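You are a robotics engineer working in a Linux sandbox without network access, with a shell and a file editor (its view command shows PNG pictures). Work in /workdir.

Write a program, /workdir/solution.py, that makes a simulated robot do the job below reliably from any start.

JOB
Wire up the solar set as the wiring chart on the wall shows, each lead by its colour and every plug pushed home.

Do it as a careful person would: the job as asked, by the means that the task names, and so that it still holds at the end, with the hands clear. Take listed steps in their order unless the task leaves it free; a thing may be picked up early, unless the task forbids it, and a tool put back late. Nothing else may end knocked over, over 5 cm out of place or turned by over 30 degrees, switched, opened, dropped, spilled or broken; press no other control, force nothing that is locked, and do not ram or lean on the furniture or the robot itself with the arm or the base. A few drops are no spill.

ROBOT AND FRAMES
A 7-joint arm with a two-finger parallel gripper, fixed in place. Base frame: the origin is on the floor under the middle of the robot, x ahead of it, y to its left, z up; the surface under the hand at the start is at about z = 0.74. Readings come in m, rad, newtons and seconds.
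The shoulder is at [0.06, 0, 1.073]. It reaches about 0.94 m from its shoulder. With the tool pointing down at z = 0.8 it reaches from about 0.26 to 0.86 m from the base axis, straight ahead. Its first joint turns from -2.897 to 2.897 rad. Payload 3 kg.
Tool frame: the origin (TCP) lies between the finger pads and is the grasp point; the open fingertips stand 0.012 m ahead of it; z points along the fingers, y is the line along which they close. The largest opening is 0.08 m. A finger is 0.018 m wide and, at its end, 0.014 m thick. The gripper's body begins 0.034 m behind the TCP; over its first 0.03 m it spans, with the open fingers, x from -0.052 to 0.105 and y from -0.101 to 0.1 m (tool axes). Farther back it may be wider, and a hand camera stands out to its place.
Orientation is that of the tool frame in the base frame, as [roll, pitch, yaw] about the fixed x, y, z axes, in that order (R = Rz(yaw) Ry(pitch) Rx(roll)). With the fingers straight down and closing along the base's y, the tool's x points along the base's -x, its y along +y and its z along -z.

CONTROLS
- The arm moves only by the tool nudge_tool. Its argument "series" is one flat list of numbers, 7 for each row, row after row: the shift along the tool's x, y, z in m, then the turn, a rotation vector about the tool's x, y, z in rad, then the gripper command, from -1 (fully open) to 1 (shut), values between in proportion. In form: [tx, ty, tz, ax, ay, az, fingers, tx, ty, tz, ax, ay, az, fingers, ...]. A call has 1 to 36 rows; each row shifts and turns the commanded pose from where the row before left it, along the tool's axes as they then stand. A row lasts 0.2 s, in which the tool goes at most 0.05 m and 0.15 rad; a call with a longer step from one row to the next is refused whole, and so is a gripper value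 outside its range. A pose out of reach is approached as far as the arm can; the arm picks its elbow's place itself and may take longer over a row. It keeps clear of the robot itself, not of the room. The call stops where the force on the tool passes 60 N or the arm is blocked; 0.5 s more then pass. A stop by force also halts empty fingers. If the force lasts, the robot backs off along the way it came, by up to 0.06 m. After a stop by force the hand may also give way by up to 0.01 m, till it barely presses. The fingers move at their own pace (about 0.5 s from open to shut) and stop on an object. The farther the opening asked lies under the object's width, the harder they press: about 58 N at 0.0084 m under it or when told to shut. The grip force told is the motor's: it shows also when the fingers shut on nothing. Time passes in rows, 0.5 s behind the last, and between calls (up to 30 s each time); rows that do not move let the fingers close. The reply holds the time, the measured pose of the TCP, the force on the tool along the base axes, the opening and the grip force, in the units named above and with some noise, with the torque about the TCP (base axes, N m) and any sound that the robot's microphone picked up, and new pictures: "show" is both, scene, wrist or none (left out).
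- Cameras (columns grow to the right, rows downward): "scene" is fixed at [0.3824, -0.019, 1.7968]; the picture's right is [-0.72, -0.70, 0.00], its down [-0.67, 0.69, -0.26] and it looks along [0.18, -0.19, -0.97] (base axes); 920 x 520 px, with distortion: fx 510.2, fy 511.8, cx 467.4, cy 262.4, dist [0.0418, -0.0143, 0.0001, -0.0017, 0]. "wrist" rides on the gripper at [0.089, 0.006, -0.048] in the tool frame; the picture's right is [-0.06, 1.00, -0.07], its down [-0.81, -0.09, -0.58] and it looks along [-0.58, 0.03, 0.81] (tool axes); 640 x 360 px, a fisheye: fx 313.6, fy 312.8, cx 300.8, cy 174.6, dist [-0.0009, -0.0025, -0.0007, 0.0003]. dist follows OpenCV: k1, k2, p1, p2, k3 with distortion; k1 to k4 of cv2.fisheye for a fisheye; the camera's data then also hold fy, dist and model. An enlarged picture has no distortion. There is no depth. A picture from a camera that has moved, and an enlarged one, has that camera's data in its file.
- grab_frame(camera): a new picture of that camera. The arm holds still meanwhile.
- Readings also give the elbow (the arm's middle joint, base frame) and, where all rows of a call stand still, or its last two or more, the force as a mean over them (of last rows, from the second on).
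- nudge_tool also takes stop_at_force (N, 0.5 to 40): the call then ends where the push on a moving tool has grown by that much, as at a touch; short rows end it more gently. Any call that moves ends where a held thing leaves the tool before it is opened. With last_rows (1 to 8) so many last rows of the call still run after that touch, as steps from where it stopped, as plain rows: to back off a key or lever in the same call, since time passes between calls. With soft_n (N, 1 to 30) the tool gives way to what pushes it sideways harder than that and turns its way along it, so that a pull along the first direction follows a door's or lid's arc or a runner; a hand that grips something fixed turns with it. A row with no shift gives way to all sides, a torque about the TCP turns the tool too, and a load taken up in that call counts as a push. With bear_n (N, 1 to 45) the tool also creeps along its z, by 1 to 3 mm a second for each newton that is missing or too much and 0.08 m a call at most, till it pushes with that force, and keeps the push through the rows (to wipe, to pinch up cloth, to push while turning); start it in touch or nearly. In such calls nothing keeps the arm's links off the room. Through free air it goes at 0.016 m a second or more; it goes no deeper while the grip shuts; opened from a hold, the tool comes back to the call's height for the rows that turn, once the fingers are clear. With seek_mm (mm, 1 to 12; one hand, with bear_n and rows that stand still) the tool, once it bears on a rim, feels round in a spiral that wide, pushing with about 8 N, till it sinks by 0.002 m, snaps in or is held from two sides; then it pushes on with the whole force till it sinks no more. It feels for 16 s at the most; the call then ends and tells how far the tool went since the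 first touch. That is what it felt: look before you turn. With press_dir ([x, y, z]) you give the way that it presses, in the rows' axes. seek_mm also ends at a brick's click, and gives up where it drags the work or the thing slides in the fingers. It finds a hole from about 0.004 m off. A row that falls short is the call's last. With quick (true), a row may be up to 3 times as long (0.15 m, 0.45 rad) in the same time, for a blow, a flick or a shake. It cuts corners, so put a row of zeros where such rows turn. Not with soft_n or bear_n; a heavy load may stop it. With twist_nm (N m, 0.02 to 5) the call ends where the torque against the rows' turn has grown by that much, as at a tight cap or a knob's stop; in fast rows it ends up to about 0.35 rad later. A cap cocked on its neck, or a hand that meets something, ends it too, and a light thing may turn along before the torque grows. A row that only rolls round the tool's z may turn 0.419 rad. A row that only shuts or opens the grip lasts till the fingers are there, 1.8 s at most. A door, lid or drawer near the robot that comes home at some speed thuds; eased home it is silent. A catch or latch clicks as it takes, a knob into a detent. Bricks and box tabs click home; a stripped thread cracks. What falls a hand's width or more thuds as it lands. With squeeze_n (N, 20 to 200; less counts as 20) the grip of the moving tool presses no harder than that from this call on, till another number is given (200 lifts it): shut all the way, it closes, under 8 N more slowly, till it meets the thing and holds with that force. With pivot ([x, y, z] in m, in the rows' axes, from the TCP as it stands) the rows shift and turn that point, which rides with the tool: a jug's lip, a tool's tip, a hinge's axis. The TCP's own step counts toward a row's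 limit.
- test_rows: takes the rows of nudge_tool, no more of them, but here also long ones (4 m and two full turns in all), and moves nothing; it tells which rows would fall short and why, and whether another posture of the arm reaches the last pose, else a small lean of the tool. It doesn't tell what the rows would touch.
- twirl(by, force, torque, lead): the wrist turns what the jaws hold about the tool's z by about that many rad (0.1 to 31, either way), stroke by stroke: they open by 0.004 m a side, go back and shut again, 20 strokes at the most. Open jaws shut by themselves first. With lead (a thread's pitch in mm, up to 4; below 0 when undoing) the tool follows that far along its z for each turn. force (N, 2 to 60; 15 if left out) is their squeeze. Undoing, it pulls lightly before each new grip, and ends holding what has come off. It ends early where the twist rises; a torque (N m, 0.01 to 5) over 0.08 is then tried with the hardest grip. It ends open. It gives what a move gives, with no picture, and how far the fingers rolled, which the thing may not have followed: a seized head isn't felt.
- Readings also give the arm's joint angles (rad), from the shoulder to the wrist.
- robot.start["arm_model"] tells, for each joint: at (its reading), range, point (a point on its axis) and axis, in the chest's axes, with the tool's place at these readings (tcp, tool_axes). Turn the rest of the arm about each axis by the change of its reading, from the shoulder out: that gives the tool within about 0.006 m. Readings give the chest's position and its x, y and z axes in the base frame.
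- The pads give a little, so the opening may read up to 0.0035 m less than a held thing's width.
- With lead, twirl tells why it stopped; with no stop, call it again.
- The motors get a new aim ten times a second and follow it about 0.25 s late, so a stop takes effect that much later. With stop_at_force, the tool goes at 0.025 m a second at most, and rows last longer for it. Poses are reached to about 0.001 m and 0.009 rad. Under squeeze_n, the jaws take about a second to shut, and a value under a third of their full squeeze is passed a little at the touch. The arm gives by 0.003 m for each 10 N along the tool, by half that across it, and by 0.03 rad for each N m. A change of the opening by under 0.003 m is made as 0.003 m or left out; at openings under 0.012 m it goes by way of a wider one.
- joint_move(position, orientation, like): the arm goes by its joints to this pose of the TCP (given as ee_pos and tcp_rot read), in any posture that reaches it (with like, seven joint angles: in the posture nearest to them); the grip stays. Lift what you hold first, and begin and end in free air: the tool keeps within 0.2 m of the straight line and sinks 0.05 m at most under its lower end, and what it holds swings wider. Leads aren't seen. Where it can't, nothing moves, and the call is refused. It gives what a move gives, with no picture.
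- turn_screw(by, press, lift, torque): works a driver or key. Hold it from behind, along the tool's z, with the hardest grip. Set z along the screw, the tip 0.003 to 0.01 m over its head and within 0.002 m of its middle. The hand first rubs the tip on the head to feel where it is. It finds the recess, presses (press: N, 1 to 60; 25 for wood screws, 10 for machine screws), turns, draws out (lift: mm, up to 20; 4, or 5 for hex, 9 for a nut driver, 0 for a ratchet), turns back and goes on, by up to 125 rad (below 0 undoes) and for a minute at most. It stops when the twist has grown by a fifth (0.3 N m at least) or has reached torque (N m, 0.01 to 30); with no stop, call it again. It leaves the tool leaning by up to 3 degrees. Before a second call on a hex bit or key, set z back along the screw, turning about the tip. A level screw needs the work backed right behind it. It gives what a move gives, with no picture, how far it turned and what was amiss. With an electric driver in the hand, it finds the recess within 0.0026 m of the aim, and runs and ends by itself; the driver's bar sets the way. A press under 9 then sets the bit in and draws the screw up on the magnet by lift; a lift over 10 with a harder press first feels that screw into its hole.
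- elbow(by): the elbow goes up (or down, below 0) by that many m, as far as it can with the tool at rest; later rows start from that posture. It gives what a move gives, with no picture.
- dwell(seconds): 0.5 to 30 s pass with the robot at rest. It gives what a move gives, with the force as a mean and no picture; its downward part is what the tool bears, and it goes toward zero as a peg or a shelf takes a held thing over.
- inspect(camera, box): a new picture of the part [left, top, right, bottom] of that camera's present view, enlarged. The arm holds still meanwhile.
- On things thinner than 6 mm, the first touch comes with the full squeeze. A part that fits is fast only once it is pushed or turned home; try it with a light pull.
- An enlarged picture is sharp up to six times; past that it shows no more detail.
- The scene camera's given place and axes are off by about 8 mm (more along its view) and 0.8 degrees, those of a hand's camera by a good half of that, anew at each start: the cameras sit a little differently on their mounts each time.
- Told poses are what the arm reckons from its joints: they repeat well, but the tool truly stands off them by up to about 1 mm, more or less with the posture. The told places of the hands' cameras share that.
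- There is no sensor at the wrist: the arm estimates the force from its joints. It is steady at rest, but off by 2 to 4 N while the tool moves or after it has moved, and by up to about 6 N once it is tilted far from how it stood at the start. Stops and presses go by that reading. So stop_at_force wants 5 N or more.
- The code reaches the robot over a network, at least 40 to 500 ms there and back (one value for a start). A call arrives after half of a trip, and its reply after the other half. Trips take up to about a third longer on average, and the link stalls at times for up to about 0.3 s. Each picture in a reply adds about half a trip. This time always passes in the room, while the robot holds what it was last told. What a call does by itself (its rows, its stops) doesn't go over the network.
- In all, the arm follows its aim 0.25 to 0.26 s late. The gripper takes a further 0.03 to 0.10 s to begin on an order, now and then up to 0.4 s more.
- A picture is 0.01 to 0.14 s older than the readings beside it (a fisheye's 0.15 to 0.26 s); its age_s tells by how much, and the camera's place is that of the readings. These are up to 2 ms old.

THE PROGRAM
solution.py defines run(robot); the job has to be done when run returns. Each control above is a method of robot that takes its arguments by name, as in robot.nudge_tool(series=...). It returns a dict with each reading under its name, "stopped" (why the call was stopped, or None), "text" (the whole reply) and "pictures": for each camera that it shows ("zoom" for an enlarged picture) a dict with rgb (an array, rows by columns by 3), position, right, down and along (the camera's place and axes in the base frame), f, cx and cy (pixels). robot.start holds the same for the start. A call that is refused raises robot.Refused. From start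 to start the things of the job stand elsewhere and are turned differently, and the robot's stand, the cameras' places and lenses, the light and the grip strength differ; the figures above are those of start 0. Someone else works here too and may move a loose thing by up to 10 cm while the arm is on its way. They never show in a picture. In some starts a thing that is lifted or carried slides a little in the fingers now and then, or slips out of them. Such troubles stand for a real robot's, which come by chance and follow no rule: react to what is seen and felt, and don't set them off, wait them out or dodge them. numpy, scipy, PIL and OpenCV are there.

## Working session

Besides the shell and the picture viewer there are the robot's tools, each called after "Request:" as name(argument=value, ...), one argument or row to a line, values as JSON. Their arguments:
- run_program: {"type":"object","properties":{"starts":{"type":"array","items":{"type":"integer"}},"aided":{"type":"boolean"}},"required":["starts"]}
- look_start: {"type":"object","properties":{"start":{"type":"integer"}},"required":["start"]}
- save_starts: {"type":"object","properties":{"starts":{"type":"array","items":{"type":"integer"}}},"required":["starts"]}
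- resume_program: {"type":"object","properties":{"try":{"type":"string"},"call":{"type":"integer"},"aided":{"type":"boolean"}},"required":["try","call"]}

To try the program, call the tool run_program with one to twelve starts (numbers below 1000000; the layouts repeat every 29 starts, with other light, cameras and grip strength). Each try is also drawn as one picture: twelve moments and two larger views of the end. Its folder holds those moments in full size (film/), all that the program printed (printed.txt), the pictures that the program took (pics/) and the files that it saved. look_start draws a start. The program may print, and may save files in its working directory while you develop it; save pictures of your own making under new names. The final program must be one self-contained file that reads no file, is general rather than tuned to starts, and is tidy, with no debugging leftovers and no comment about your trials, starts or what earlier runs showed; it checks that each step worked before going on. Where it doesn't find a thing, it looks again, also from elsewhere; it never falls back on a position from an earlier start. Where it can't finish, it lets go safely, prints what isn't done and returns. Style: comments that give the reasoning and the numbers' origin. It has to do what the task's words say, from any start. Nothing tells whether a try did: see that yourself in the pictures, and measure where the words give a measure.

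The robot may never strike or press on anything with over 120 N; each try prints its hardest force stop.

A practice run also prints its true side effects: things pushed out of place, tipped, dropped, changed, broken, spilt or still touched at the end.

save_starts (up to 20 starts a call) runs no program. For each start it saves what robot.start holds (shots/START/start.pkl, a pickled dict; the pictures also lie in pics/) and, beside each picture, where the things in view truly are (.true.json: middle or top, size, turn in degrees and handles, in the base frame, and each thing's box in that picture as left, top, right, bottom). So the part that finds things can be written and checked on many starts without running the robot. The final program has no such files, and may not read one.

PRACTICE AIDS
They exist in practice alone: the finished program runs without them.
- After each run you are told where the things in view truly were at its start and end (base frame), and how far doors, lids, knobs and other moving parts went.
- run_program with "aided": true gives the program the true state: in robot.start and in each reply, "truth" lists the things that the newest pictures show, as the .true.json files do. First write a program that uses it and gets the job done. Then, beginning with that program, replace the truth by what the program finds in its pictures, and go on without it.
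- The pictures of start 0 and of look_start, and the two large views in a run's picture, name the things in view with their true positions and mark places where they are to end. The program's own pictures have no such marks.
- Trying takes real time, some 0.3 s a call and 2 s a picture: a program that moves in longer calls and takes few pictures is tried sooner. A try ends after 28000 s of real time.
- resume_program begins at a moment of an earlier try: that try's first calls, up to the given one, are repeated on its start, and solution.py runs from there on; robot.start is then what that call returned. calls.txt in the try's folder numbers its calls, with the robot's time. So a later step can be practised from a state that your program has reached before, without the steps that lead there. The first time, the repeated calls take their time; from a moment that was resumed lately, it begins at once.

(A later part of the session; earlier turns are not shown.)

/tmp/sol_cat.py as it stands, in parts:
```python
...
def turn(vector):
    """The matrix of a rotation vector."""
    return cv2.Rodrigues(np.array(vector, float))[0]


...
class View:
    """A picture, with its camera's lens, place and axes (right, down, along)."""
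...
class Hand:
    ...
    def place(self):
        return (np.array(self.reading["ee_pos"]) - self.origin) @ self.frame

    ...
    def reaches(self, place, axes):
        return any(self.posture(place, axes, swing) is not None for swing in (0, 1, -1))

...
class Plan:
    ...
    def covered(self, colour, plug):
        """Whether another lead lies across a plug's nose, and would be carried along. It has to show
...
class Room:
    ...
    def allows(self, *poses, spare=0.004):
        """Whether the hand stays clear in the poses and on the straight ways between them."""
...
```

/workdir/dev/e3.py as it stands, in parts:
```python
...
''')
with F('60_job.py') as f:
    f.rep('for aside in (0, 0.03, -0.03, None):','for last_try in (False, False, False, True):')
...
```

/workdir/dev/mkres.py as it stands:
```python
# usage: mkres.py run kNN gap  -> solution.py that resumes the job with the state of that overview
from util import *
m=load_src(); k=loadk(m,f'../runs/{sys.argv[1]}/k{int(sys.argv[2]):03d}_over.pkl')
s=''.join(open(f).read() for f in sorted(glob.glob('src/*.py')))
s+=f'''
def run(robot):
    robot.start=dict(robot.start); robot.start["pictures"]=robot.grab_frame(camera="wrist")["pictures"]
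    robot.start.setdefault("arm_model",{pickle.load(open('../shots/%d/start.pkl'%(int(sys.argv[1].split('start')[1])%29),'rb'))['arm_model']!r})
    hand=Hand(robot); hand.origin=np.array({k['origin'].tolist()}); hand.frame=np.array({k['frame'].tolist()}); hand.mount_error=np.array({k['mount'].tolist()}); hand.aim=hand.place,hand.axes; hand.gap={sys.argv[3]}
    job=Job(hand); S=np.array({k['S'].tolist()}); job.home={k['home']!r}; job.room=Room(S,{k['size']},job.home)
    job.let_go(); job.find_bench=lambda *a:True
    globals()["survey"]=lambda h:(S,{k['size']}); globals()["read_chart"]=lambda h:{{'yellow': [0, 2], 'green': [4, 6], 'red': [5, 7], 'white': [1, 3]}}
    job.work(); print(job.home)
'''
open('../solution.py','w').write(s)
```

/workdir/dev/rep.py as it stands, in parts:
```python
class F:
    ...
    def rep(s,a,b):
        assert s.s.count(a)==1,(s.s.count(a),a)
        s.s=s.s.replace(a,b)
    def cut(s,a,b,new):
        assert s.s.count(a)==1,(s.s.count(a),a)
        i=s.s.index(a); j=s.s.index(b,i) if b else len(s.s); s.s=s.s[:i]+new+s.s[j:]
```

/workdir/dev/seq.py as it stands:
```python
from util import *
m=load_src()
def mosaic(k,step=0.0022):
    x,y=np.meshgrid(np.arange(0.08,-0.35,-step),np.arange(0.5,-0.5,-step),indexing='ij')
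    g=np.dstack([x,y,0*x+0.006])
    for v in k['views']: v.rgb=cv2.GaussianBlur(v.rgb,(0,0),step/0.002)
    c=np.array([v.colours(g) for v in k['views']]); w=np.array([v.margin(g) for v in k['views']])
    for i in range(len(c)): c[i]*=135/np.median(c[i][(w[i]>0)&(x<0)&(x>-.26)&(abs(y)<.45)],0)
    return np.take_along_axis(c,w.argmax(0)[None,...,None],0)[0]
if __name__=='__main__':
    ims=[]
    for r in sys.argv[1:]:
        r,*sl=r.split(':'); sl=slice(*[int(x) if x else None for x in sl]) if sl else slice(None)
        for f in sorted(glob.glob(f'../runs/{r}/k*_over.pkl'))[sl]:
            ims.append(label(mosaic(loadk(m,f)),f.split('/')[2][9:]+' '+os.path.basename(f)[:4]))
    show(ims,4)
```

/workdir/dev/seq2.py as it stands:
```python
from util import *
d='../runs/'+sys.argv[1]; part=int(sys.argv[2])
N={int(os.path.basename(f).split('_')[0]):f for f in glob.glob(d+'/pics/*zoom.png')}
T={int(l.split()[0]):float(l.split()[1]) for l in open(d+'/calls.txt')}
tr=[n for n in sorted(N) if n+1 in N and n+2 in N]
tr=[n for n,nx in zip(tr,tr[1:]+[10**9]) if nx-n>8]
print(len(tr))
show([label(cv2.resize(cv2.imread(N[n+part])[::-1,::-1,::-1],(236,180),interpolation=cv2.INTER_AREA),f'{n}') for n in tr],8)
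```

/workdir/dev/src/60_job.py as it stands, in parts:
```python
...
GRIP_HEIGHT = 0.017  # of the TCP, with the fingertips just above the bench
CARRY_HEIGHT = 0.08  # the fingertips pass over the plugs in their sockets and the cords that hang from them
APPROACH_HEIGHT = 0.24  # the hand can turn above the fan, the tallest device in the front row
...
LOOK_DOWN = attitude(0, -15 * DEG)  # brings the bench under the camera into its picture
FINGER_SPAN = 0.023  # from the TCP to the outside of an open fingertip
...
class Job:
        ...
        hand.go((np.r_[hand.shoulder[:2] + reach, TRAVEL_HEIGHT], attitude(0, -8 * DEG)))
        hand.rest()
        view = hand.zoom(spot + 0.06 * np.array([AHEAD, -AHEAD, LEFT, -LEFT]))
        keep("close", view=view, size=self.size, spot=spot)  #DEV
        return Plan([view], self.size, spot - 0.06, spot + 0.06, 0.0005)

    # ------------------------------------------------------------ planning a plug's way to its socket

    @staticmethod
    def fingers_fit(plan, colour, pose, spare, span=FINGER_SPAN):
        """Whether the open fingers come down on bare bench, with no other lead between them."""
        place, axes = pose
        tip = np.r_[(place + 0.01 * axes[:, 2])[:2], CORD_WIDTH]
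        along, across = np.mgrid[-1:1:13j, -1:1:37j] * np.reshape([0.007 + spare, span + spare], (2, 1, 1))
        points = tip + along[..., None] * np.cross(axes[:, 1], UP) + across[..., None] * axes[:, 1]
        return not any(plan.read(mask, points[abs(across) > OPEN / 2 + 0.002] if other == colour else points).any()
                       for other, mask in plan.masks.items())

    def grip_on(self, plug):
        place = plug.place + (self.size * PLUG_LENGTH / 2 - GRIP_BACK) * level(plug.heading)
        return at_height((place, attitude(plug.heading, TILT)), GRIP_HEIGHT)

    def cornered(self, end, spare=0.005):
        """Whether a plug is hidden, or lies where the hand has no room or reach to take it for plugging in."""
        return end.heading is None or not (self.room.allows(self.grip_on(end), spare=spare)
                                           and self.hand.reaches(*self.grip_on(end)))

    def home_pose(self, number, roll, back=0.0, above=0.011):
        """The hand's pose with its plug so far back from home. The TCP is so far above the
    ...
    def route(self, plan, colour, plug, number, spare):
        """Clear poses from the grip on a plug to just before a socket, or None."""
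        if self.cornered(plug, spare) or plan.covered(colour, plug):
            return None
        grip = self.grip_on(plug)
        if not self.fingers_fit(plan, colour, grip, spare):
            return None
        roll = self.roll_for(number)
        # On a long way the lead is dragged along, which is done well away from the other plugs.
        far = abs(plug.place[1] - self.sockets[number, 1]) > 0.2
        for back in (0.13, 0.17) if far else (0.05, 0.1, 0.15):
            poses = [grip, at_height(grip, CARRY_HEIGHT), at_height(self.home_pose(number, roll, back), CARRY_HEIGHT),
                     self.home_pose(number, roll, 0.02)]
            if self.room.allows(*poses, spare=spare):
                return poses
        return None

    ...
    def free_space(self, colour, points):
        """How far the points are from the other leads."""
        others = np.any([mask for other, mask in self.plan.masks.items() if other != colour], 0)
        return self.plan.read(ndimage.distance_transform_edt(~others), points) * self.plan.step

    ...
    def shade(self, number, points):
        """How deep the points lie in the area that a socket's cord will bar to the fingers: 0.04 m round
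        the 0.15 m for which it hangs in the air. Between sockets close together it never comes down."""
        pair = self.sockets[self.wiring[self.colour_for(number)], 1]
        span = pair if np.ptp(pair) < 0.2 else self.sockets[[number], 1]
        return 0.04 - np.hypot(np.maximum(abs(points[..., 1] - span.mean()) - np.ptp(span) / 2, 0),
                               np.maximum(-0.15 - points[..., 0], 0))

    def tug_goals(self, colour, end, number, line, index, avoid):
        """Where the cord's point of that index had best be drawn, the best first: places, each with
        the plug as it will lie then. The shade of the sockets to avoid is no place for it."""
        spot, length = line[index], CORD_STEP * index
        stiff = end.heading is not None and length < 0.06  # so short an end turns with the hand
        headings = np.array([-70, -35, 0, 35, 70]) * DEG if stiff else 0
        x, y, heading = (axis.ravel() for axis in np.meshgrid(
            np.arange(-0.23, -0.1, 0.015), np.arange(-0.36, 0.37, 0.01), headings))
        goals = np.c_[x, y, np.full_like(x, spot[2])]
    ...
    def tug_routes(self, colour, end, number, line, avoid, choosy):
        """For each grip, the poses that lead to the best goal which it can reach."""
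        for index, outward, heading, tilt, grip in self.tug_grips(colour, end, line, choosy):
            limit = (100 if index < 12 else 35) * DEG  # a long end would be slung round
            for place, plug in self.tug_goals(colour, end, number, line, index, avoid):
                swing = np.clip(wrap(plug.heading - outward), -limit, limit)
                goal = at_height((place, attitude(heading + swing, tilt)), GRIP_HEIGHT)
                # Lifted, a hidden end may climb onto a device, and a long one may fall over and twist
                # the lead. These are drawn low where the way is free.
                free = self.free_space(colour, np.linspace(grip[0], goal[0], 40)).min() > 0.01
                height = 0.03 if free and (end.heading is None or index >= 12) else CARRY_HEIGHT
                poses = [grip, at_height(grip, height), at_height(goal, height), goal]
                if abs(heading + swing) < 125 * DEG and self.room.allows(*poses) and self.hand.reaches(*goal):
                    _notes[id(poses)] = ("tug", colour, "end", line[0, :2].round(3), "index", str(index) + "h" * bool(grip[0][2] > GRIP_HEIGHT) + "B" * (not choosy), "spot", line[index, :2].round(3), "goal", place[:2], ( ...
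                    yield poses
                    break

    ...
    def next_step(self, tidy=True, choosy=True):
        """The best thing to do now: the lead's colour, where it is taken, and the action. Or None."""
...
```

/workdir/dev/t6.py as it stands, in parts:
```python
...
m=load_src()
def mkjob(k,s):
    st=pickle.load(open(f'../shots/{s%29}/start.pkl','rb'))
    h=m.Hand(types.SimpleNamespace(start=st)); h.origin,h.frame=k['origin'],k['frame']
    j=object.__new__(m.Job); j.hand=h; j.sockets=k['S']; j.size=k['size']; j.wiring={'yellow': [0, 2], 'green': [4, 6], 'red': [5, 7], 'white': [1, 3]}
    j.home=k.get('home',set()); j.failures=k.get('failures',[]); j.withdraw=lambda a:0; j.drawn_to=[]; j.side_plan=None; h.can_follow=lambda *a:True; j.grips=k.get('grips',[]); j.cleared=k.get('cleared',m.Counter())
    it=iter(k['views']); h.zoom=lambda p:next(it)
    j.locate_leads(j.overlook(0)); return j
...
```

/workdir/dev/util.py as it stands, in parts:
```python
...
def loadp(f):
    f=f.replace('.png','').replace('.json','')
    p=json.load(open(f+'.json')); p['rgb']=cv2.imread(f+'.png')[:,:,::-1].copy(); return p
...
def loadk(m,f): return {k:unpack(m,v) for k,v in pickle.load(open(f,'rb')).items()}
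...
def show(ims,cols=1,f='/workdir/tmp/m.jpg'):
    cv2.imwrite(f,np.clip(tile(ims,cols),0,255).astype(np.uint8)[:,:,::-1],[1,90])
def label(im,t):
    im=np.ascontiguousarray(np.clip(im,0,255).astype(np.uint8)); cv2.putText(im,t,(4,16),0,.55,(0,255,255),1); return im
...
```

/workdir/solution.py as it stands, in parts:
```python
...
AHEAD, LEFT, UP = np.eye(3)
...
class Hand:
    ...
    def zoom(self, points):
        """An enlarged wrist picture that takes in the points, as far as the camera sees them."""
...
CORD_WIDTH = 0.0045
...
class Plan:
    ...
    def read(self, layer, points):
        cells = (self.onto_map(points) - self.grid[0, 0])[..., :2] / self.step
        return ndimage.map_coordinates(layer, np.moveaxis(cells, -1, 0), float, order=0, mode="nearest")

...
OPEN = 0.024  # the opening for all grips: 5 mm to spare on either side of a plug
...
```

Request:
run_program(
  starts=[1166,615,1195,1224,1217,1207,1206,1170],
)

```text
start 1166: the program ran to its end; ended at 993 s after 559 calls; force stops 0; side effects: none; picture: runs/043_start1166/film.png
truly, at the start (base frame, m): 
truly, at the end (base frame, m): yellow lead middle [0.43, 0.404, 0.75]; yellow plug middle [0.423, 0.589, 0.775], turned -44.0 degrees; yellow plug middle [0.614, 0.402, 0.774], turned -44.0 degrees; red lead middle [0.75, 0.119, 0.757]; red plug middle [0.897, 0.131, 0.775], turned 135.0 degrees; red plug middle [0.704, 0.316, 0.775], turned -44.0 degrees; white lead middle [0.53, 0.364, 0.761]; white plug middle [0.533, 0.48, 0.775], turned -44.0 degrees; white plug middle [0.644, 0.374, 0.775], turned -45.0 degrees; green lead middle [0.668, 0.233, 0.76]; green plug middle [0.786, 0.238, 0.774], turned -44.0 degrees; green plug middle [0.674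, 0.345, 0.775], turned -45.0 degrees
All eight plugs are home.

start 615: the program ran to its end; ended at 1004 s after 586 calls; force stops 0; side effects: none; picture: runs/043_start615/film.png
truly, at the start (base frame, m): yellow lead middle [0.4, 0.327, 0.739]; yellow plug middle [0.315, 0.492, 0.743], turned -43.0 degrees; yellow plug middle [0.629, 0.332, 0.743], turned -44.0 degrees; red lead middle [0.74, 0.086, 0.739]; red plug middle [0.911, 0.033, 0.743], turned 0.0 degrees; red plug middle [0.684, 0.316, 0.743], turned -29.0 degrees; white lead middle [0.697, 0.162, 0.74]; white plug middle [0.732, 0.272, 0.743], turned -83.0 degrees; white plug middle [0.813, 0.071, 0.743], turned -98.0 degrees; green lead middle [0.446, 0.375, 0.74]; green plug middle [0.565, 0.414, 0.743], turned -30.0 degrees; green plug middle [0.434, 0.468, 0.743], turned -51.0 degrees
truly, at the end (base frame, m): yellow lead middle [0.433, 0.401, 0.75]; yellow plug middle [0.423, 0.589, 0.775], turned -44.0 degrees; yellow plug middle [0.614, 0.402, 0.774], turned -44.0 degrees; red lead middle [0.699, 0.142, 0.75]; red plug middle [0.898, 0.131, 0.775], turned -43.0 degrees; red plug middle [0.704, 0.316, 0.774], turned -45.0 degrees; white lead middle [0.53, 0.364, 0.761]; white plug middle [0.532, 0.48, 0.774], turned -45.0 degrees; white plug middle [0.644, 0.373, 0.775], turned -44.0 degrees; green lead middle [0.669, 0.231, 0.761]; green plug middle [0.785, 0.238, 0.775], turned -45.0 degrees; green plug middle [0.674, 0.345, 0.775], turned -44.0 degrees
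All eight plugs are home.

start 1195: the program ran to its end; ended at 838 s after 533 calls; force stops 0; side effects: none; picture: runs/043_start1195/film.png
truly, at the start (base frame, m): yellow lead middle [0.4, 0.327, 0.739]; yellow plug middle [0.315, 0.491, 0.743], turned -45.0 degrees; yellow plug middle [0.629, 0.332, 0.743], turned -43.0 degrees; red lead middle [0.74, 0.088, 0.739]; red plug middle [0.91, 0.031, 0.743], turned 3.0 degrees; red plug middle [0.683, 0.315, 0.743], turned -31.0 degrees; white lead middle [0.691, 0.161, 0.74]; white plug middle [0.719, 0.258, 0.743], turned -94.0 degrees; white plug middle [0.813, 0.069, 0.743], turned -104.0 degrees; green lead middle [0.446, 0.375, 0.74]; green plug middle [0.566, 0.415, 0.743], turned -32.0 degrees; green plug middle [0.434, 0.469, 0.743], turned -49.0 degrees
truly, at the end (base frame, m): yellow lead middle [0.439, 0.399, 0.75]; yellow plug middle [0.423, 0.589, 0.774], turned -44.0 degrees; yellow plug middle [0.614, 0.402, 0.775], turned -43.0 degrees; red lead middle [0.699, 0.141, 0.75]; red plug middle [0.898, 0.131, 0.775], turned -43.0 degrees; red plug middle [0.704, 0.315, 0.774], turned -45.0 degrees; white lead middle [0.531, 0.364, 0.761]; white plug middle [0.533, 0.48, 0.775], turned -44.0 degrees; white plug middle [0.644, 0.373, 0.775], turned -43.0 degrees; green lead middle [0.669, 0.232, 0.763]; green plug middle [0.786, 0.238, 0.775], turned -44.0 degrees; green plug middle [0.674, 0.344, 0.776], turned -44.0 degrees
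All eight plugs are home.

start 1224: the program ran to its end; ended at 967 s after 595 calls; force stops 0; side effects: none; picture: runs/043_start1224/film.png
truly, at the start (base frame, m): yellow lead middle [0.4, 0.327, 0.739]; yellow plug middle [0.315, 0.492, 0.743], turned -44.0 degrees; yellow plug middle [0.629, 0.332, 0.743], turned -43.0 degrees; red lead middle [0.739, 0.086, 0.739]; red plug middle [0.91, 0.032, 0.743], turned 1.0 degrees; red plug middle [0.684, 0.315, 0.743], turned -30.0 degrees; white lead middle [0.694, 0.159, 0.74]; white plug middle [0.726, 0.265, 0.743], turned -87.0 degrees; white plug middle [0.813, 0.07, 0.743], turned -99.0 degrees; green lead middle [0.446, 0.375, 0.74]; green plug middle [0.565, 0.415, 0.743], turned -30.0 degrees; green plug middle [0.434, 0.468, 0.743], turned -50.0 degrees
truly, at the end (base frame, m): yellow lead middle [0.431, 0.403, 0.75]; yellow plug middle [0.423, 0.589, 0.775], turned -44.0 degrees; yellow plug middle [0.614, 0.402, 0.774], turned -43.0 degrees; red lead middle [0.697, 0.145, 0.75]; red plug middle [0.898, 0.131, 0.775], turned -44.0 degrees; red plug middle [0.703, 0.315, 0.774], turned -45.0 degrees; white lead middle [0.53, 0.365, 0.761]; white plug middle [0.533, 0.48, 0.775], turned -45.0 degrees; white plug middle [0.644, 0.373, 0.775], turned -43.0 degrees; green lead middle [0.656, 0.252, 0.765]; green plug middle [0.784, 0.238, 0.775], turned -47.0 degrees; green plug middle [0.673, 0.345, 0.774], turned -47.0 degrees
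All eight plugs are home.

start 1217: the program ran to its end; ended at 1137 s after 685 calls; force stops 0; side effects: none; picture: runs/043_start1217/film.png
truly, at the start (base frame, m): yellow lead middle [0.322, 0.414, 0.74]; yellow plug middle [0.304, 0.601, 0.744], turned -61.0 degrees; yellow plug middle [0.525, 0.362, 0.744], turned -49.0 degrees; red lead middle [0.698, 0.253, 0.742]; red plug middle [0.848, 0.121, 0.744], turned -60.0 degrees; red plug middle [0.801, 0.431, 0.744], turned -81.0 degrees; white lead middle [0.63, 0.19, 0.74]; white plug middle [0.691, 0.31, 0.744], turned -80.0 degrees; white plug middle [0.718, 0.119, 0.744], turned -68.0 degrees; green lead middle [0.372, 0.411, 0.74]; green plug middle [0.493, 0.438, 0.744], turned -25.0 degrees; green plug middle [0.297, 0.532, 0.744], turned -4.0 degrees
truly, at the end (base frame, m): yellow lead middle [0.374, 0.446, 0.75]; yellow plug middle [0.366, 0.634, 0.774], turned -45.0 degrees; yellow plug middle [0.555, 0.443, 0.774], turned -44.0 degrees; red lead middle [0.629, 0.185, 0.752]; red plug middle [0.833, 0.168, 0.774], turned -44.0 degrees; red plug middle [0.642, 0.357, 0.774], turned -46.0 degrees; white lead middle [0.47, 0.406, 0.761]; white plug middle [0.474, 0.523, 0.775], turned -45.0 degrees; white plug middle [0.584, 0.414, 0.774], turned -44.0 degrees; green lead middle [0.607, 0.271, 0.763]; green plug middle [0.723, 0.277, 0.775], turned -45.0 degrees; green plug middle [0.612, 0.386, 0.775], turned -47.0 degrees
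All eight plugs are home.

start 1207: the program ran to its end; ended at 1418 s after 758 calls; force stops 0; side effects: none; picture: runs/043_start1207/film.png
truly, at the start (base frame, m): yellow lead middle [0.635, 0.386, 0.744]; yellow plug middle [0.5, 0.447, 0.748], turned -42.0 degrees; yellow plug middle [0.811, 0.355, 0.748], turned 10.0 degrees; red lead middle [0.586, 0.034, 0.74]; red plug middle [0.755, -0.044, 0.748], turned -44.0 degrees; red plug middle [0.549, 0.287, 0.748], turned -16.0 degrees; white lead middle [0.569, 0.196, 0.745]; white plug middle [0.64, 0.314, 0.748], turned -74.0 degrees; white plug middle [0.654, 0.131, 0.748], turned -88.0 degrees; green lead middle [0.396, 0.351, 0.745]; green plug middle [0.499, 0.295, 0.748], turned -58.0 degrees; green plug middle [0.435, 0.482, 0.748], turned -56.0 degrees; camping cup middle [0.097, 0.564, 0.779], turned -45.0 degrees; camping cup middle [0.175, 0.644, 0.779], turned -32.0 degrees; camping cup middle [-0.057, 0.483, 0.779], turned -94.0 degrees; camping bowl middle [0.274, 0.684, 0.767], turned -81.0 degrees
truly, at the end (base frame, m): yellow lead middle [0.442, 0.441, 0.758]; yellow plug middle [0.427, 0.558, 0.78], turned -48.0 degrees; yellow plug middle [0.611, 0.365, 0.781], turned -46.0 degrees; red lead middle [0.679, 0.124, 0.755]; red plug middle [0.881, 0.08, 0.78], turned -48.0 degrees; red plug middle [0.697, 0.273, 0.78], turned -49.0 degrees; white lead middle [0.53, 0.325, 0.761]; white plug middle [0.534, 0.445, 0.78], turned -47.0 degrees; white plug middle [0.64, 0.333, 0.781], turned -45.0 degrees; green lead middle [0.661, 0.191, 0.762]; green plug middle [0.775, 0.192, 0.781], turned -46.0 degrees; green plug middle [0.669, 0.303, 0.781], turned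 -46.0 degrees
All eight plugs are home.

start 1206: the program ran to its end; ended at 1184 s after 706 calls; force stops 0; side effects: none; picture: runs/043_start1206/film.png
truly, at the start (base frame, m): yellow lead middle [0.221, 0.483, 0.745]; yellow plug middle [0.264, 0.626, 0.749], turned -107.0 degrees; yellow plug middle [0.412, 0.356, 0.749], turned -89.0 degrees; red lead middle [0.505, 0.103, 0.742]; red plug middle [0.745, 0.072, 0.749], turned -64.0 degrees; red plug middle [0.454, 0.272, 0.749], turned -57.0 degrees; white lead middle [0.532, 0.214, 0.746]; white plug middle [0.587, 0.324, 0.749], turned -89.0 degrees; white plug middle [0.616, 0.156, 0.749], turned -40.0 degrees; green lead middle [0.379, 0.446, 0.746]; green plug middle [0.49, 0.429, 0.749], turned -27.0 degrees; green plug middle [0.367, 0.583, 0.749], turned -38.0 degrees
truly, at the end (base frame, m): yellow lead middle [0.326, 0.44, 0.759]; yellow plug middle [0.332, 0.619, 0.782], turned -44.0 degrees; yellow plug middle [0.517, 0.429, 0.782], turned -45.0 degrees; red lead middle [0.605, 0.165, 0.756]; red plug middle [0.795, 0.149, 0.782], turned -46.0 degrees; red plug middle [0.608, 0.338, 0.781], turned -46.0 degrees; white lead middle [0.43, 0.392, 0.773]; white plug middle [0.44, 0.508, 0.782], turned -46.0 degrees; white plug middle [0.547, 0.398, 0.782], turned -45.0 degrees; green lead middle [0.568, 0.255, 0.765]; green plug middle [0.686, 0.258, 0.782], turned -45.0 degrees; green plug middle [0.577, 0.368, 0.782], turned -46.0 degrees
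All eight plugs are home.

start 1170: the program ran to its end; ended at 800 s after 491 calls; force stops 0; side effects: none; picture: runs/043_start1170/film.png
truly, at the start (base frame, m): yellow lead middle [0.326, 0.405, 0.732]; yellow plug middle [0.343, 0.607, 0.743], turned -67.0 degrees; yellow plug middle [0.486, 0.341, 0.744], turned -20.0 degrees; red lead middle [0.476, 0.228, 0.728]; red plug middle [0.647, 0.126, 0.743], turned -89.0 degrees; red plug middle [0.543, 0.399, 0.743], turned -55.0 degrees; white lead middle [0.477, 0.314, 0.741]; white plug middle [0.474, 0.441, 0.743], turned -47.0 degrees; white plug middle [0.616, 0.255, 0.743], turned -92.0 degrees; green lead middle [0.354, 0.566, 0.74]; green plug middle [0.462, 0.611, 0.743], turned -13.0 degrees; green plug middle [0.283, 0.681, 0.743], turned -9.0 degrees; camping cup middle [-0.082, 0.706, 0.775], turned -65.0 degrees
truly, at the end (base frame, m): yellow lead middle [0.361, 0.541, 0.75]; yellow plug middle [0.368, 0.727, 0.775], turned -49.0 degrees; yellow plug middle [0.545, 0.529, 0.776], turned -48.0 degrees; red lead middle [0.62, 0.261, 0.75]; red plug middle [0.807, 0.234, 0.776], turned -49.0 degrees; red plug middle [0.631, 0.432, 0.776], turned -48.0 degrees; white lead middle [0.46, 0.495, 0.763]; white plug middle [0.472, 0.611, 0.776], turned -48.0 degrees; white plug middle [0.574, 0.497, 0.776], turned -48.0 degrees; green lead middle [0.59, 0.349, 0.76]; green plug middle [0.704, 0.35, 0.776], turned -49.0 degrees; green plug middle [0.602, 0.464, 0.776], turned -48.0 degrees
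All eight plugs are home.
```

```bash
cd /workdir/dev; python3 summ.py 043 | grep -v "t=" | cut -c1-330; grep -H "^tug red" ../runs/043_start{1166,615,1195,1224}/trace.txt | sed 's/.*start//; s/.trace.txt//' | cut -c1-170; cat t6.py; cat ../runs/042_start1166/pics/860_zoom.json | tr -d ' \n' | cut -c1-500
```

```text
       Tw5(STOP k12)(STOP k12) y0'24 y2'30 r5'30 Tr21 Tr1 r7'32 Tg7 Cw1 Cg1 w1'18 w3!48<k44 e plug did not go home> w3'23 g6'21 Tg9 g4'19
       Tw5(STOP k12) Tw1 y0'21 y2'17 r5'25 Tr21 Tr1 r7'24 Tg7 Cw1 g6'24 Tg1 g4'24 w1'24 Tw15 w3'29
       Tg5 r7'26 r5'18 y0'17 Ty9 Cw1 y2'22 Cg1 w1'15 w3'24 g6'24 Tg7 g4'21
       Tw5(STOP k12) y0'22 y2'22 r5'22 Tr21(STOP k26) r7'26 Cg15 Tg1h Cw1 g6'23 g4'27 w1'25 Tw9 w3'27
       Tw5 r7'25 Tr1 r5'17 Ty3 Cg1 Ty7 Ty9 Tg1h Cw1 g6'18 Tg5 g4'16 Ty9 Ty1 Ty1 y0'15 y2'19 w1'17 Tw27 Tw1hB(CAUGHT k69) w3'18
       r7'17 Tr1h r5'17 y0'12 Ty11(STOP k26)(STOP k26)<k26 s now the measured one> Ty17 Ty25 Ty9(STOP k32) Ty9 Ty1h Cg7(STOP k38) Cg1 y2'14 Tw7 Cg1 w1'11 Tw1 Tw1 Cg1 Tw5 Tw11 w3'24 g6'13 Tg11(STOP k72) g4'15
       Tw5(STOP k12)(STOP k12)<k12 s now the measured one> Tw33 y0'22 y2'20 Tr5(STOP k24) Tr7 Tr3 r7'25 Tr9 Tr11 r5'25 Cw1 Tg1 g6'23 Tg7(STOP k50) g4'26 w1'22 Tw1 w3!37<k62 e plug did not go home> w3'24
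       Tw5 y0'16 y2'18 r5'18 Tr21 r7'18 Cg7(STOP k32) Cg5 Cw1 Tg1 g6'12 Tg1 g4'16 Tw3 w1'19 Tw1h<k56  along as the tool got> Tw9 w3'17
1166:tug red end [-0.076 -0.405] index 21 spot [-0.17  -0.409] goal [-0.2  -0.31] [-53. -53.  28.  15.] avoid [] height 0.08
1166:tug red end [-0.11  -0.383] index 1 spot [-0.111 -0.378] goal [-0.14 -0.26] [-78. -78.  28.   2.] avoid [] height 0.08
615:tug red end [-0.074 -0.407] index 21 spot [-0.168 -0.408] goal [-0.185 -0.3  ] [-54. -54.  28.  10.] avoid [] height 0.03
615:tug red end [-0.102 -0.349] index 1 spot [-0.107 -0.349] goal [-0.14 -0.33] [ 18.  18.  10. -18.] avoid [] height 0.08
1195:tug red end [-0.076 -0.407] index 21 spot [-0.17  -0.408] goal [-0.185 -0.3  ] [-53. -53.  28.   8.] avoid [] height 0.03
1224:tug red end [-0.076 -0.407] index 21 spot [-0.17  -0.408] goal [-0.185 -0.3  ] [-53. -53.  28.   8.] avoid [] height 0.03
from util import *
import time,types
m=load_src()
def mkjob(k,s):
    st=pickle.load(open(f'../shots/{s%29}/start.pkl','rb'))
    h=m.Hand(types.SimpleNamespace(start=st)); h.origin,h.frame=k['origin'],k['frame']
    j=object.__new__(m.Job); j.hand=h; j.sockets=k['S']; j.size=k['size']; j.wiring={'yellow': [0, 2], 'green': [4, 6], 'red': [5, 7], 'white': [1, 3]}
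    j.home=k.get('home',set()); j.failures=k.get('failures',[]); j.withdraw=lambda a:0; j.drawn_to=[]; j.side_plan=None; h.can_follow=lambda *a:True; j.grips=k.get('grips',[]); j.cleared=k.get('cleared',m.Counter())
    it=iter(k['views']); h.zoom=lambda p:next(it)
    j.locate_leads(j.overlook(0)); return j
if __name__=='__main__':
  import seq
  ims=[]
  for a in sys.argv[1:]:
    r,n=a.split(':'); k=loadk(m,f'../runs/{r}/k{int(n):03d}_over.pkl')
    j=mkjob(k,int(r.split('start')[1]))
    t=time.time(); st=j.next_step(); print('   ->',a,st and (st[0],st[2].func.__name__,st[2].args[-1] if len(st[2].args)>2 else ''),round(time.time()-t,1))
    im=label(seq.mosaic(k),a[9:]); px=lambda p:(int((0.5-p[1])/0.0022),int((0.08-p[0])/0.0022))
    if st:
        cv2.circle(im,px(st[1]),6,(255,0,255),1)
        if st[2].func.__name__=='tug':
            P=st[2].args[1]; cv2.arrowedLine(im,px(P[0][0]),px(P[-1][0]),(0,0,255),1)
            for p,R in (P[0],P[-1]): cv2.line(im,px(p+R[:,1]*.026),px(p-R[:,1]*.026),(0,0,0),1)
    ims.append(im)
  show(ims,4)
{"position":[0.4486,0.1355,1.2221],"right":[-0.7299,0.6819,-0.0475],"down":[0.6446,0.7098,0.2842],"along":[0.2275,0.1769,-0.9575],"f":801.6,"cx":-247.6,"cy":296.4,"age_s":0.181}
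```

```bash
cd /workdir/dev; cat > t23.py <<'EOF'
from t6 import *
import seq
k0=loadk(m,'../runs/043_start1166/k012_over.pkl'); ims=[]
for n in map(int,sys.argv[1:]):
    k=dict(k0); k['home']={0,2,5}; k['failures']=[]; k['grips']=[]; k['cleared']=m.Counter(); vs=[]
    for i in range(3):
        v=m.View(loadp(f'../runs/042_start1166/pics/{n+i:03d}_zoom'))
        v.place,v.axes=(v.place-k['origin'])@k['frame'],k['frame'].T@v.axes
        v.place=v.place+m.LOOK_DOWN@k['mount'][:3]; v.axes=m.turn(m.LOOK_DOWN@k['mount'][3:])@v.axes; vs.append(v)
    k['views']=vs; m.trace=lambda *a:0
    j=mkjob(k,1166); m.trace=print; e=j.ends['red'][0]
    if e.heading is not None:
        g=j.grip_on(e); print(n,e.place[:2],round(e.heading/m.DEG),round(e.misfit,2),'room',j.room.allows(g,spare=.005),'reach',j.hand.reaches(*g),'cov',j.plan.covered('red',e),'fit',j.fingers_fit(j.plan,'red',g,.005),'route',bool(j.route(j.plan,'red',e,7,.005)))
    else: print(n,'hidden',e.place)
    st=j.next_step()
    im=label(seq.mosaic(k),str(n)); px=lambda p:(int((0.5-p[1])/0.0022),int((0.08-p[0])/0.0022))
    if st:
        cv2.circle(im,px(st[1]),6,(255,0,255),1)
        if st[2].func.__name__=='tug':
            P=st[2].args[1]; cv2.arrowedLine(im,px(P[0][0]),px(P[-1][0]),(0,0,255),1)
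            for p,R in (P[0],P[-1]): cv2.line(im,px(p+R[:,1]*.026),px(p-R[:,1]*.026),(0,0,0),1)
    ims.append(label(im[:,200:],str(n)))
show(ims,6)
EOF
python3 t23.py 408 432 573 598 645 788 813 836 860 883 907 960 984 1007 1031 2>&1 | cut -c1-150; ls ../runs/042_start1166/pics/*png | sed 's/.*\///; s/_.*//' | sort -n | awk '$1>240 && $1<410' | tr '\n' ' '
```

```text
408 [-0.1227 -0.2738] -160 0.09 room False reach False cov False fit True route False
tug red end [-0.122 -0.273] index 9 spot [-0.163 -0.262] goal [-0.155 -0.23 ] [-60. -60.  10.  60.] avoid [] height 0.08
432 [-0.1242 -0.2664] -138 0.26 room False reach True cov True fit False route False
tug red end [-0.124 -0.267] index 11 spot [-0.161 -0.251] goal [-0.17 -0.27] [-101. -101.   10.   31.] avoid [] height 0.08
573 [-0.2206 -0.2494] 136 0.25 room True reach True cov False fit False route False
tug red end [-0.22  -0.249] index 1h spot [-0.222 -0.245] goal [-0.215 -0.28 ] [136. -44.  28. 100.] avoid [] height 0.08
598 [-0.2105 -0.2747] -133 0.18 room True reach True cov False fit False route False
tug red end [-0.21  -0.275] index 3 spot [-0.206 -0.261] goal [-0.2 -0.3] [-116. -116.   10.   81.] avoid [] height 0.08
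645 [-0.1856 -0.2011] -82 0.2 room True reach True cov False fit False route False
tug red end [-0.186 -0.201] index 3 spot [-0.186 -0.186] goal [-0.155 -0.2  ] [-60. -60.  10.  25.] avoid [] height 0.08
788 [-0.0745 -0.1815] 155 0.09 room False reach False cov False fit True route False
tug red end [-0.074 -0.181] index 1 spot [-0.069 -0.182] goal [-0.11 -0.32] [170. -10.  10. 100.] avoid [] height 0.08
813 [-0.1084 -0.331 ] -95 0.21 room False reach True cov False fit False route False
tug red end [-0.108 -0.331] index 7 spot [-0.112 -0.297] goal [-0.185 -0.28 ] [-86. -86.  28.  16.] avoid [] height 0.08
836 [-0.1676 -0.3169] -82 0.23 room True reach True cov False fit False route False
tug red end [-0.168 -0.317] index 5 spot [-0.17  -0.293] goal [-0.215 -0.3  ] [-67. -67.  10.  -3.] avoid [] height 0.08
860 [-0.1548 -0.3613] -70 0.12 room True reach True cov False fit False route False
tug red end [-0.154 -0.361] index 1 spot [-0.155 -0.356] goal [-0.17 -0.32] [-85. -85.  28.  50.] avoid [] height 0.08
883 [-0.1957 -0.3505] -74 0.14 room True reach True cov False fit False route False
tug red end [-0.196 -0.351] index 1 spot [-0.196 -0.346] goal [-0.17 -0.32] [-89. -89.  28.  54.] avoid [] height 0.08
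907 [-0.1033 -0.3578] -41 0.09 room True reach True cov False fit False route False
tug red end [-0.104 -0.357] index 1 spot [-0.108 -0.353] goal [-0.17 -0.32] [-56. -56.  28.  21.] avoid [] height 0.08
960 [-0.1456 -0.3233] -43 0.09 room True reach True cov False fit False route False
tug red end [-0.146 -0.323] index 9 spot [-0.175 -0.29 ] goal [-0.2  -0.28] [-42. -42.  10. -28.] avoid [] height 0.08
984 [-0.223  -0.2757] -90 0.1 room True reach True cov False fit False route False
tug red end [-0.224 -0.275] index 1 spot [-0.224 -0.27 ] goal [-0.215 -0.31 ] [255.  75.  10.  35.] avoid [] height 0.08
1007 [-0.2284 -0.318 ] -86 0.1 room True reach True cov False fit False route False
tug red end [-0.228 -0.317] index 1 spot [-0.228 -0.312] goal [-0.185 -0.32 ] [-101. -101.   28.   66.] avoid [] height 0.08
1031 [-0.2289 -0.2293] -77 0.19 room True reach True cov False fit False route False
tug red end [-0.228 -0.229] index 1h spot [-0.229 -0.224] goal [-0.215 -0.29 ] [-77. -77.  10.  42.] avoid [] height 0.08
245 246 247 265 270 271 272 275 276 277 280 281 282 285 362 367 368 369 372 373 374 377 378 379 382 383 384 403 408 409 
```

```bash
cd /workdir/dev; cat > e.py <<'EOF'
from rep import F
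with F('60_job.py') as f:
    f.rep('''                # Lifted, a hidden end may climb onto a device, and a long one may fall over and twist
                # the lead. These are drawn low where the way is free.
                free = self.free_space(colour, np.linspace(grip[0], goal[0], 40)).min() > 0.01
                height = 0.03 if free and (end.heading is None or index >= 12) else CARRY_HEIGHT
''','''                # Lifted, a hidden end may climb onto a device, and a long one may fall over and twist the lead.
                low = (end.heading is None or index >= 12) and self.lies_flat(colour, grip[0], goal[0])
                height = DRAG_HEIGHT if low else CARRY_HEIGHT
''')
    f.rep('''CARRY_HEIGHT = 0.08 ''','''DRAG_HEIGHT = 0.032  # the fingertips pass over lying plugs
CARRY_HEIGHT = 0.08 ''')
    f.rep('''    def tug_goals(self,''','''    def lies_flat(self, colour, start, goal):
        """Whether no other lead hangs in the air between two places."""
        track = np.linspace(start, goal, 40)
        crossings = track[self.free_space(colour, track) < 0.01]
        return not any((self.shade(n, crossings) > 0).any() for n, other in self.filled.items() if other != colour)

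    def tug_goals(self,''')
    f.cut('''    @staticmethod
    def fingers_fit(''','''    def grip_on(''','''    @staticmethod
    def fingers_fit(plan, colour, pose, spare, span=FINGER_SPAN, curled=False):
        """Whether the open fingers come down on bare bench, with no other lead between them.
        A curl in the lead itself mostly gives way to them."""
        place, axes = pose
        tip = np.r_[(place + 0.01 * axes[:, 2])[:2], CORD_WIDTH]
        along, across = np.mgrid[-1:1:13j, -1:1:37j] * np.reshape([0.007 + spare, span + spare], (2, 1, 1))
        points = tip + along[..., None] * np.cross(axes[:, 1], UP) + across[..., None] * axes[:, 1]
        if any(plan.read(mask, points).any() for other, mask in plan.masks.items() if other != colour):
            return False
        return curled or not plan.read(plan.masks[colour], points[abs(across) > OPEN / 2 + 0.002]).any()

''')
    f.rep('''        if not self.fingers_fit(plan, colour, grip, spare):
''','''        tugs = sum(c == colour for c, _ in self.drawn_to)  # two straighten a lead, unless it has curled
        if not self.fingers_fit(plan, colour, grip, spare, curled=tugs > 2):
''')
EOF
python3 e.py; python3 - <<'EOF'
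import glob,os
d='/workdir/runs/042_start1166'
Z=sorted(int(os.path.basename(f).split('_')[0]) for f in glob.glob(d+'/pics/*zoom.png'))
C=[int(l.split()[0]) for l in open(d+'/calls.txt') if 'inspect' in l]
print(len(Z),len(C),{z:c for z,c in zip(Z,C) if z in (382,408,573,860,1252)})
EOF
python3 mkres.py 043_start1166 12 0.024; sed -i 's/job.home=set(); job.room/job.home={0,2,5}; job.room/' ../solution.py; tail -6 ../solution.py | grep -o "job.home=[^;]*"
```

```text
304 304 {382: 340, 408: 364, 573: 522, 860: 800, 1252: 1184}
job.home={0,2,5}
```

Request:
resume_program(
  try="042_start1166",
  call=339,
)

```text
start 1166: the program ran to its end; ended at 1352 s after 440 calls; force stops 0; side effects: none; picture: runs/044_start1166/film.png
truly, at the start (base frame, m): 
truly, at the end (base frame, m): yellow lead middle [0.431, 0.403, 0.75]; yellow plug middle [0.423, 0.589, 0.774], turned -44.0 degrees; yellow plug middle [0.613, 0.401, 0.774], turned -43.0 degrees; red lead middle [0.756, 0.202, 0.755]; red plug middle [0.898, 0.131, 0.775], turned -43.0 degrees; red plug middle [0.704, 0.315, 0.774], turned -43.0 degrees; white lead middle [0.53, 0.364, 0.761]; white plug middle [0.533, 0.48, 0.775], turned -44.0 degrees; white plug middle [0.644, 0.373, 0.774], turned -44.0 degrees; green lead middle [0.668, 0.233, 0.76]; green plug middle [0.786, 0.238, 0.775], turned -44.0 degrees; green plug middle [0.674, 0.345, 0.775], turned -45.0 degrees
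{0, 1, 2, 3, 4, 5, 6, 7}
```

```bash
cd /workdir/dev; python3 summ.py 044 | cut -c1-330
```

```text
1166 t=1351 YWYWGRGR [-1, 2, 2, 3, -1, 0, -2, -2] 
       Tr1h Tg7 Tr1h<k7 came down on something> Tr1h Tr5 Tr1h r7'26 Cw1 g6(OOR)[AS setback 0.0108 None]<k21 e plug did not go home> g6'26 Tg9 g4'29 w1'26 w3'23
```

Request:
resume_program(
  try="042_start1166",
  call=799,
)

```text
start 1166: the program ran to its end; ended at 4601 s after 1778 calls; force stops 0; side effects: none; picture: runs/045_start1166/film.png
truly, at the start (base frame, m): 
truly, at the end (base frame, m): yellow lead middle [0.439, 0.395, 0.749]; yellow plug middle [0.423, 0.589, 0.774], turned -44.0 degrees; yellow plug middle [0.614, 0.401, 0.774], turned -43.0 degrees; red lead middle [0.764, 0.16, 0.753]; red plug middle [0.897, 0.131, 0.775], turned -46.0 degrees; red plug middle [0.704, 0.315, 0.774], turned -43.0 degrees; white lead middle [0.542, 0.355, 0.76]; white plug middle [0.533, 0.48, 0.776], turned -43.0 degrees; white plug middle [0.644, 0.373, 0.775], turned -45.0 degrees; green lead middle [0.661, 0.238, 0.771]; green plug middle [0.785, 0.237, 0.775], turned -43.0 degrees; green plug middle [0.674, 0.345, 0.775], turned -45.0 degrees
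{0, 1, 2, 3, 4, 5, 6, 7}
```

```bash
cd /workdir/dev; python3 summ.py 045 | cut -c1-1500; grep -v -E "^$|test_rows" ../runs/045_start1166/trace.txt | sed 's/ out \[[^]]*\]//; s/ [gw]([^)]*)//g; s/avoid.*//' | head -42 | cut -c1-150; python3 seq2.py 045_start1166 2
```

```text
1166 t=4600 YWYWGRGR [0, 3, 2, 3, 0, 0, 0, -1] 
       Tr5 Tr5 Tr1h r7'24 Tg7 Cw5 Cg1 w1!51<k19 e plug did not go home> w1oo!48<k23 e plug did not go home> Tw1 w1!46<k29 e plug did not go home> Tw1 Tg1h Cw7 Tg1h<k39 came down on something> Tg1h<k41 came down on something> Tg43 w3'25 Tw1 Tw3 w1!45<k53 e plug did not go home>(OOR) Tw11(STOP k58) w1!50<k60 e plug did not go home> Tw13 Tw1 w1!48<k68 e plug did not go home> Tw17(STOP k72) w1!47<k74 e plug did not go home>(OOR) Tw17 Tw1 w1!51<k83 e plug did not go home> g6'25 Tg9<k91 ingers missed the cord>(CAUGHT k91){thud} g4!47<k94 e plug did not go home>(OOR) g4'28 w1!45<k103 e plug did not go home> Tw23B Tw1 w1!47<k114 e plug did not go home> Tw31(STOP k118) w1!47<k120 e plug did not go home> Tw23B<k127 ingers missed the cord> Tw27B Tw1 Tw1 Tw13<k138 ingers missed the cord> Tw1 w1!51<k142 e plug did not go home> Tw5 Tw1h w1'27
sockets [[   1.4598    0.0382   -0.1171   -0.0069   -0.0077    0.1317    0.8758    0.9671]
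 [ 329.8513  175.089    62.5867   20.8612  -20.8783  -62.5697 -175.1481 -330.2218]
 [  38.1675   38.0468   37.9762   37.945    37.8964   37.8874   37.5886   37.7291]] {'yellow': [0, 2], 'green': [4, 6], 'red': [5, 7], 'white': [1, 3]
== k1 t=1453 Y.Y..R.. r(-155,-359,-69,0.16)
tug red end [-0.156 -0.359] index 5 spot [-0.163 -0.336] goal [-0.185 -0.3  ] [-45. -45.  10. -25.] 
  tug grip [-0.1673 -0.3333  0.0155] 0.0055 19.8
  tug end 0.0055 20.4
== k3 t=1499 Y.Y..R.. r(-176,-325,-77,0.10)
== k4 t=1504 Y.Y..R.. r(-176,-325,-77,0.10)
== k5 t=1510 Y.Y..R.. r(-176,-324,-78,0.11)
tug red end [-0.176 -0.325] index 5 spot [-0.181 -0.301] goal [-0.23 -0.26] [-57. -57.  10. -13.] 
  tug grip [-0.1851 -0.2996  0.0159] 0.0055 20.1
  tug end 0.0055 20.7
== k7 t=1557 Y.Y..R.. r(-219,-283,-85,0.12)
tug red end [-0.22  -0.283] index 1h spot [-0.22  -0.278] goal [-0.215 -0.33 ] [-85. -85.  10.  50.] 
  tug grip [-0.2215 -0.2739  0.0207] 0.0124 16.8
  tug end 0.0124 17.0
== k9 t=1604 Y.Y..R.. r(-210,-332,-74,0.23)
plug_in red [-0.2103 -0.3326] -74 -> 7
  close [(array([-0.7,  0.8]), 1, 0.2)]
  grip [0.2 1.4 0.1] open -0.1 roll 0 [0.382, 0.897, -0.382, 1.88, 0.014, 0.009, 0.667]
    push snap 24 [-0.2  0.6  1. ] -10.2:0/0 -8.4:0/0 -7.9:5/1 -6.6:7/3 -6.6:9/2 -6.3:12/2 -5.4:16/1 -4.5:19/1 -4.5:21/2 -2.4:24/1 -0.2:21/1
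== k13 t=1674 Y.Y..R.R
tug green end [-0.038  0.108] index 7 spot [-0.071  0.1  ] goal [-0.14  0.12] [ 14.  14.  28. -49.] 
  tug grip [-0.075   0.0999  0.0172] 0.0037 6.5
  tug end 0.0037 6.3
== k15 t=1721 Y.Y..R.R
tug white end [-0.107 -0.185] index 5 spot [-0.107 -0.16 ] goal [-0.17  0.02] [-65. -65.  28. 100.] 
clear
  tug grip [-0.1097 -0.157   0.0168] 0.0044 20.7
  tug end 0.0044 21.0
== k17 t=1772 Y.Y..R.R
tug green end [-0.114  0.103] index 1 spot [-0.119  0.103] goal [-0.215  0.02 ] [-16. -16.  10. -54.] 
clear
  tug grip [-0.1226  0.1044  0.0155] 0.0115 18.8
  tug end 0.0115 18.3
== k19 t=1821 Y.Y..R.R
plug_in white [-0.1378  0.0429] 42 -> 1
  close [(array([-0.4, -0.9]), -2, 0.05)]
  grip [ 0.9 -0.5 -0. ] open -0.3 roll 0 [0.227, 0.639, 0.311, 2.155, 1.122, 0.262, -2.136]
    push stuck 51 [-2.  -1.1  1.3] -9.5:0/1 -7.7:0/1 -6.3:0/1 -5.1:4/3 -4.1:7/3 -4.1:9/2 -3.9:14/2 -3.7:20/1 -3.5:23/2 -3.4:30/2 -2.7:34/2 -2.7:39/2 -
  SETBACK the plug did not go home [-0.1101  0.1739  0.0801] [ 0.9405  1.0418 -0.5   ] 0.0115
52
```

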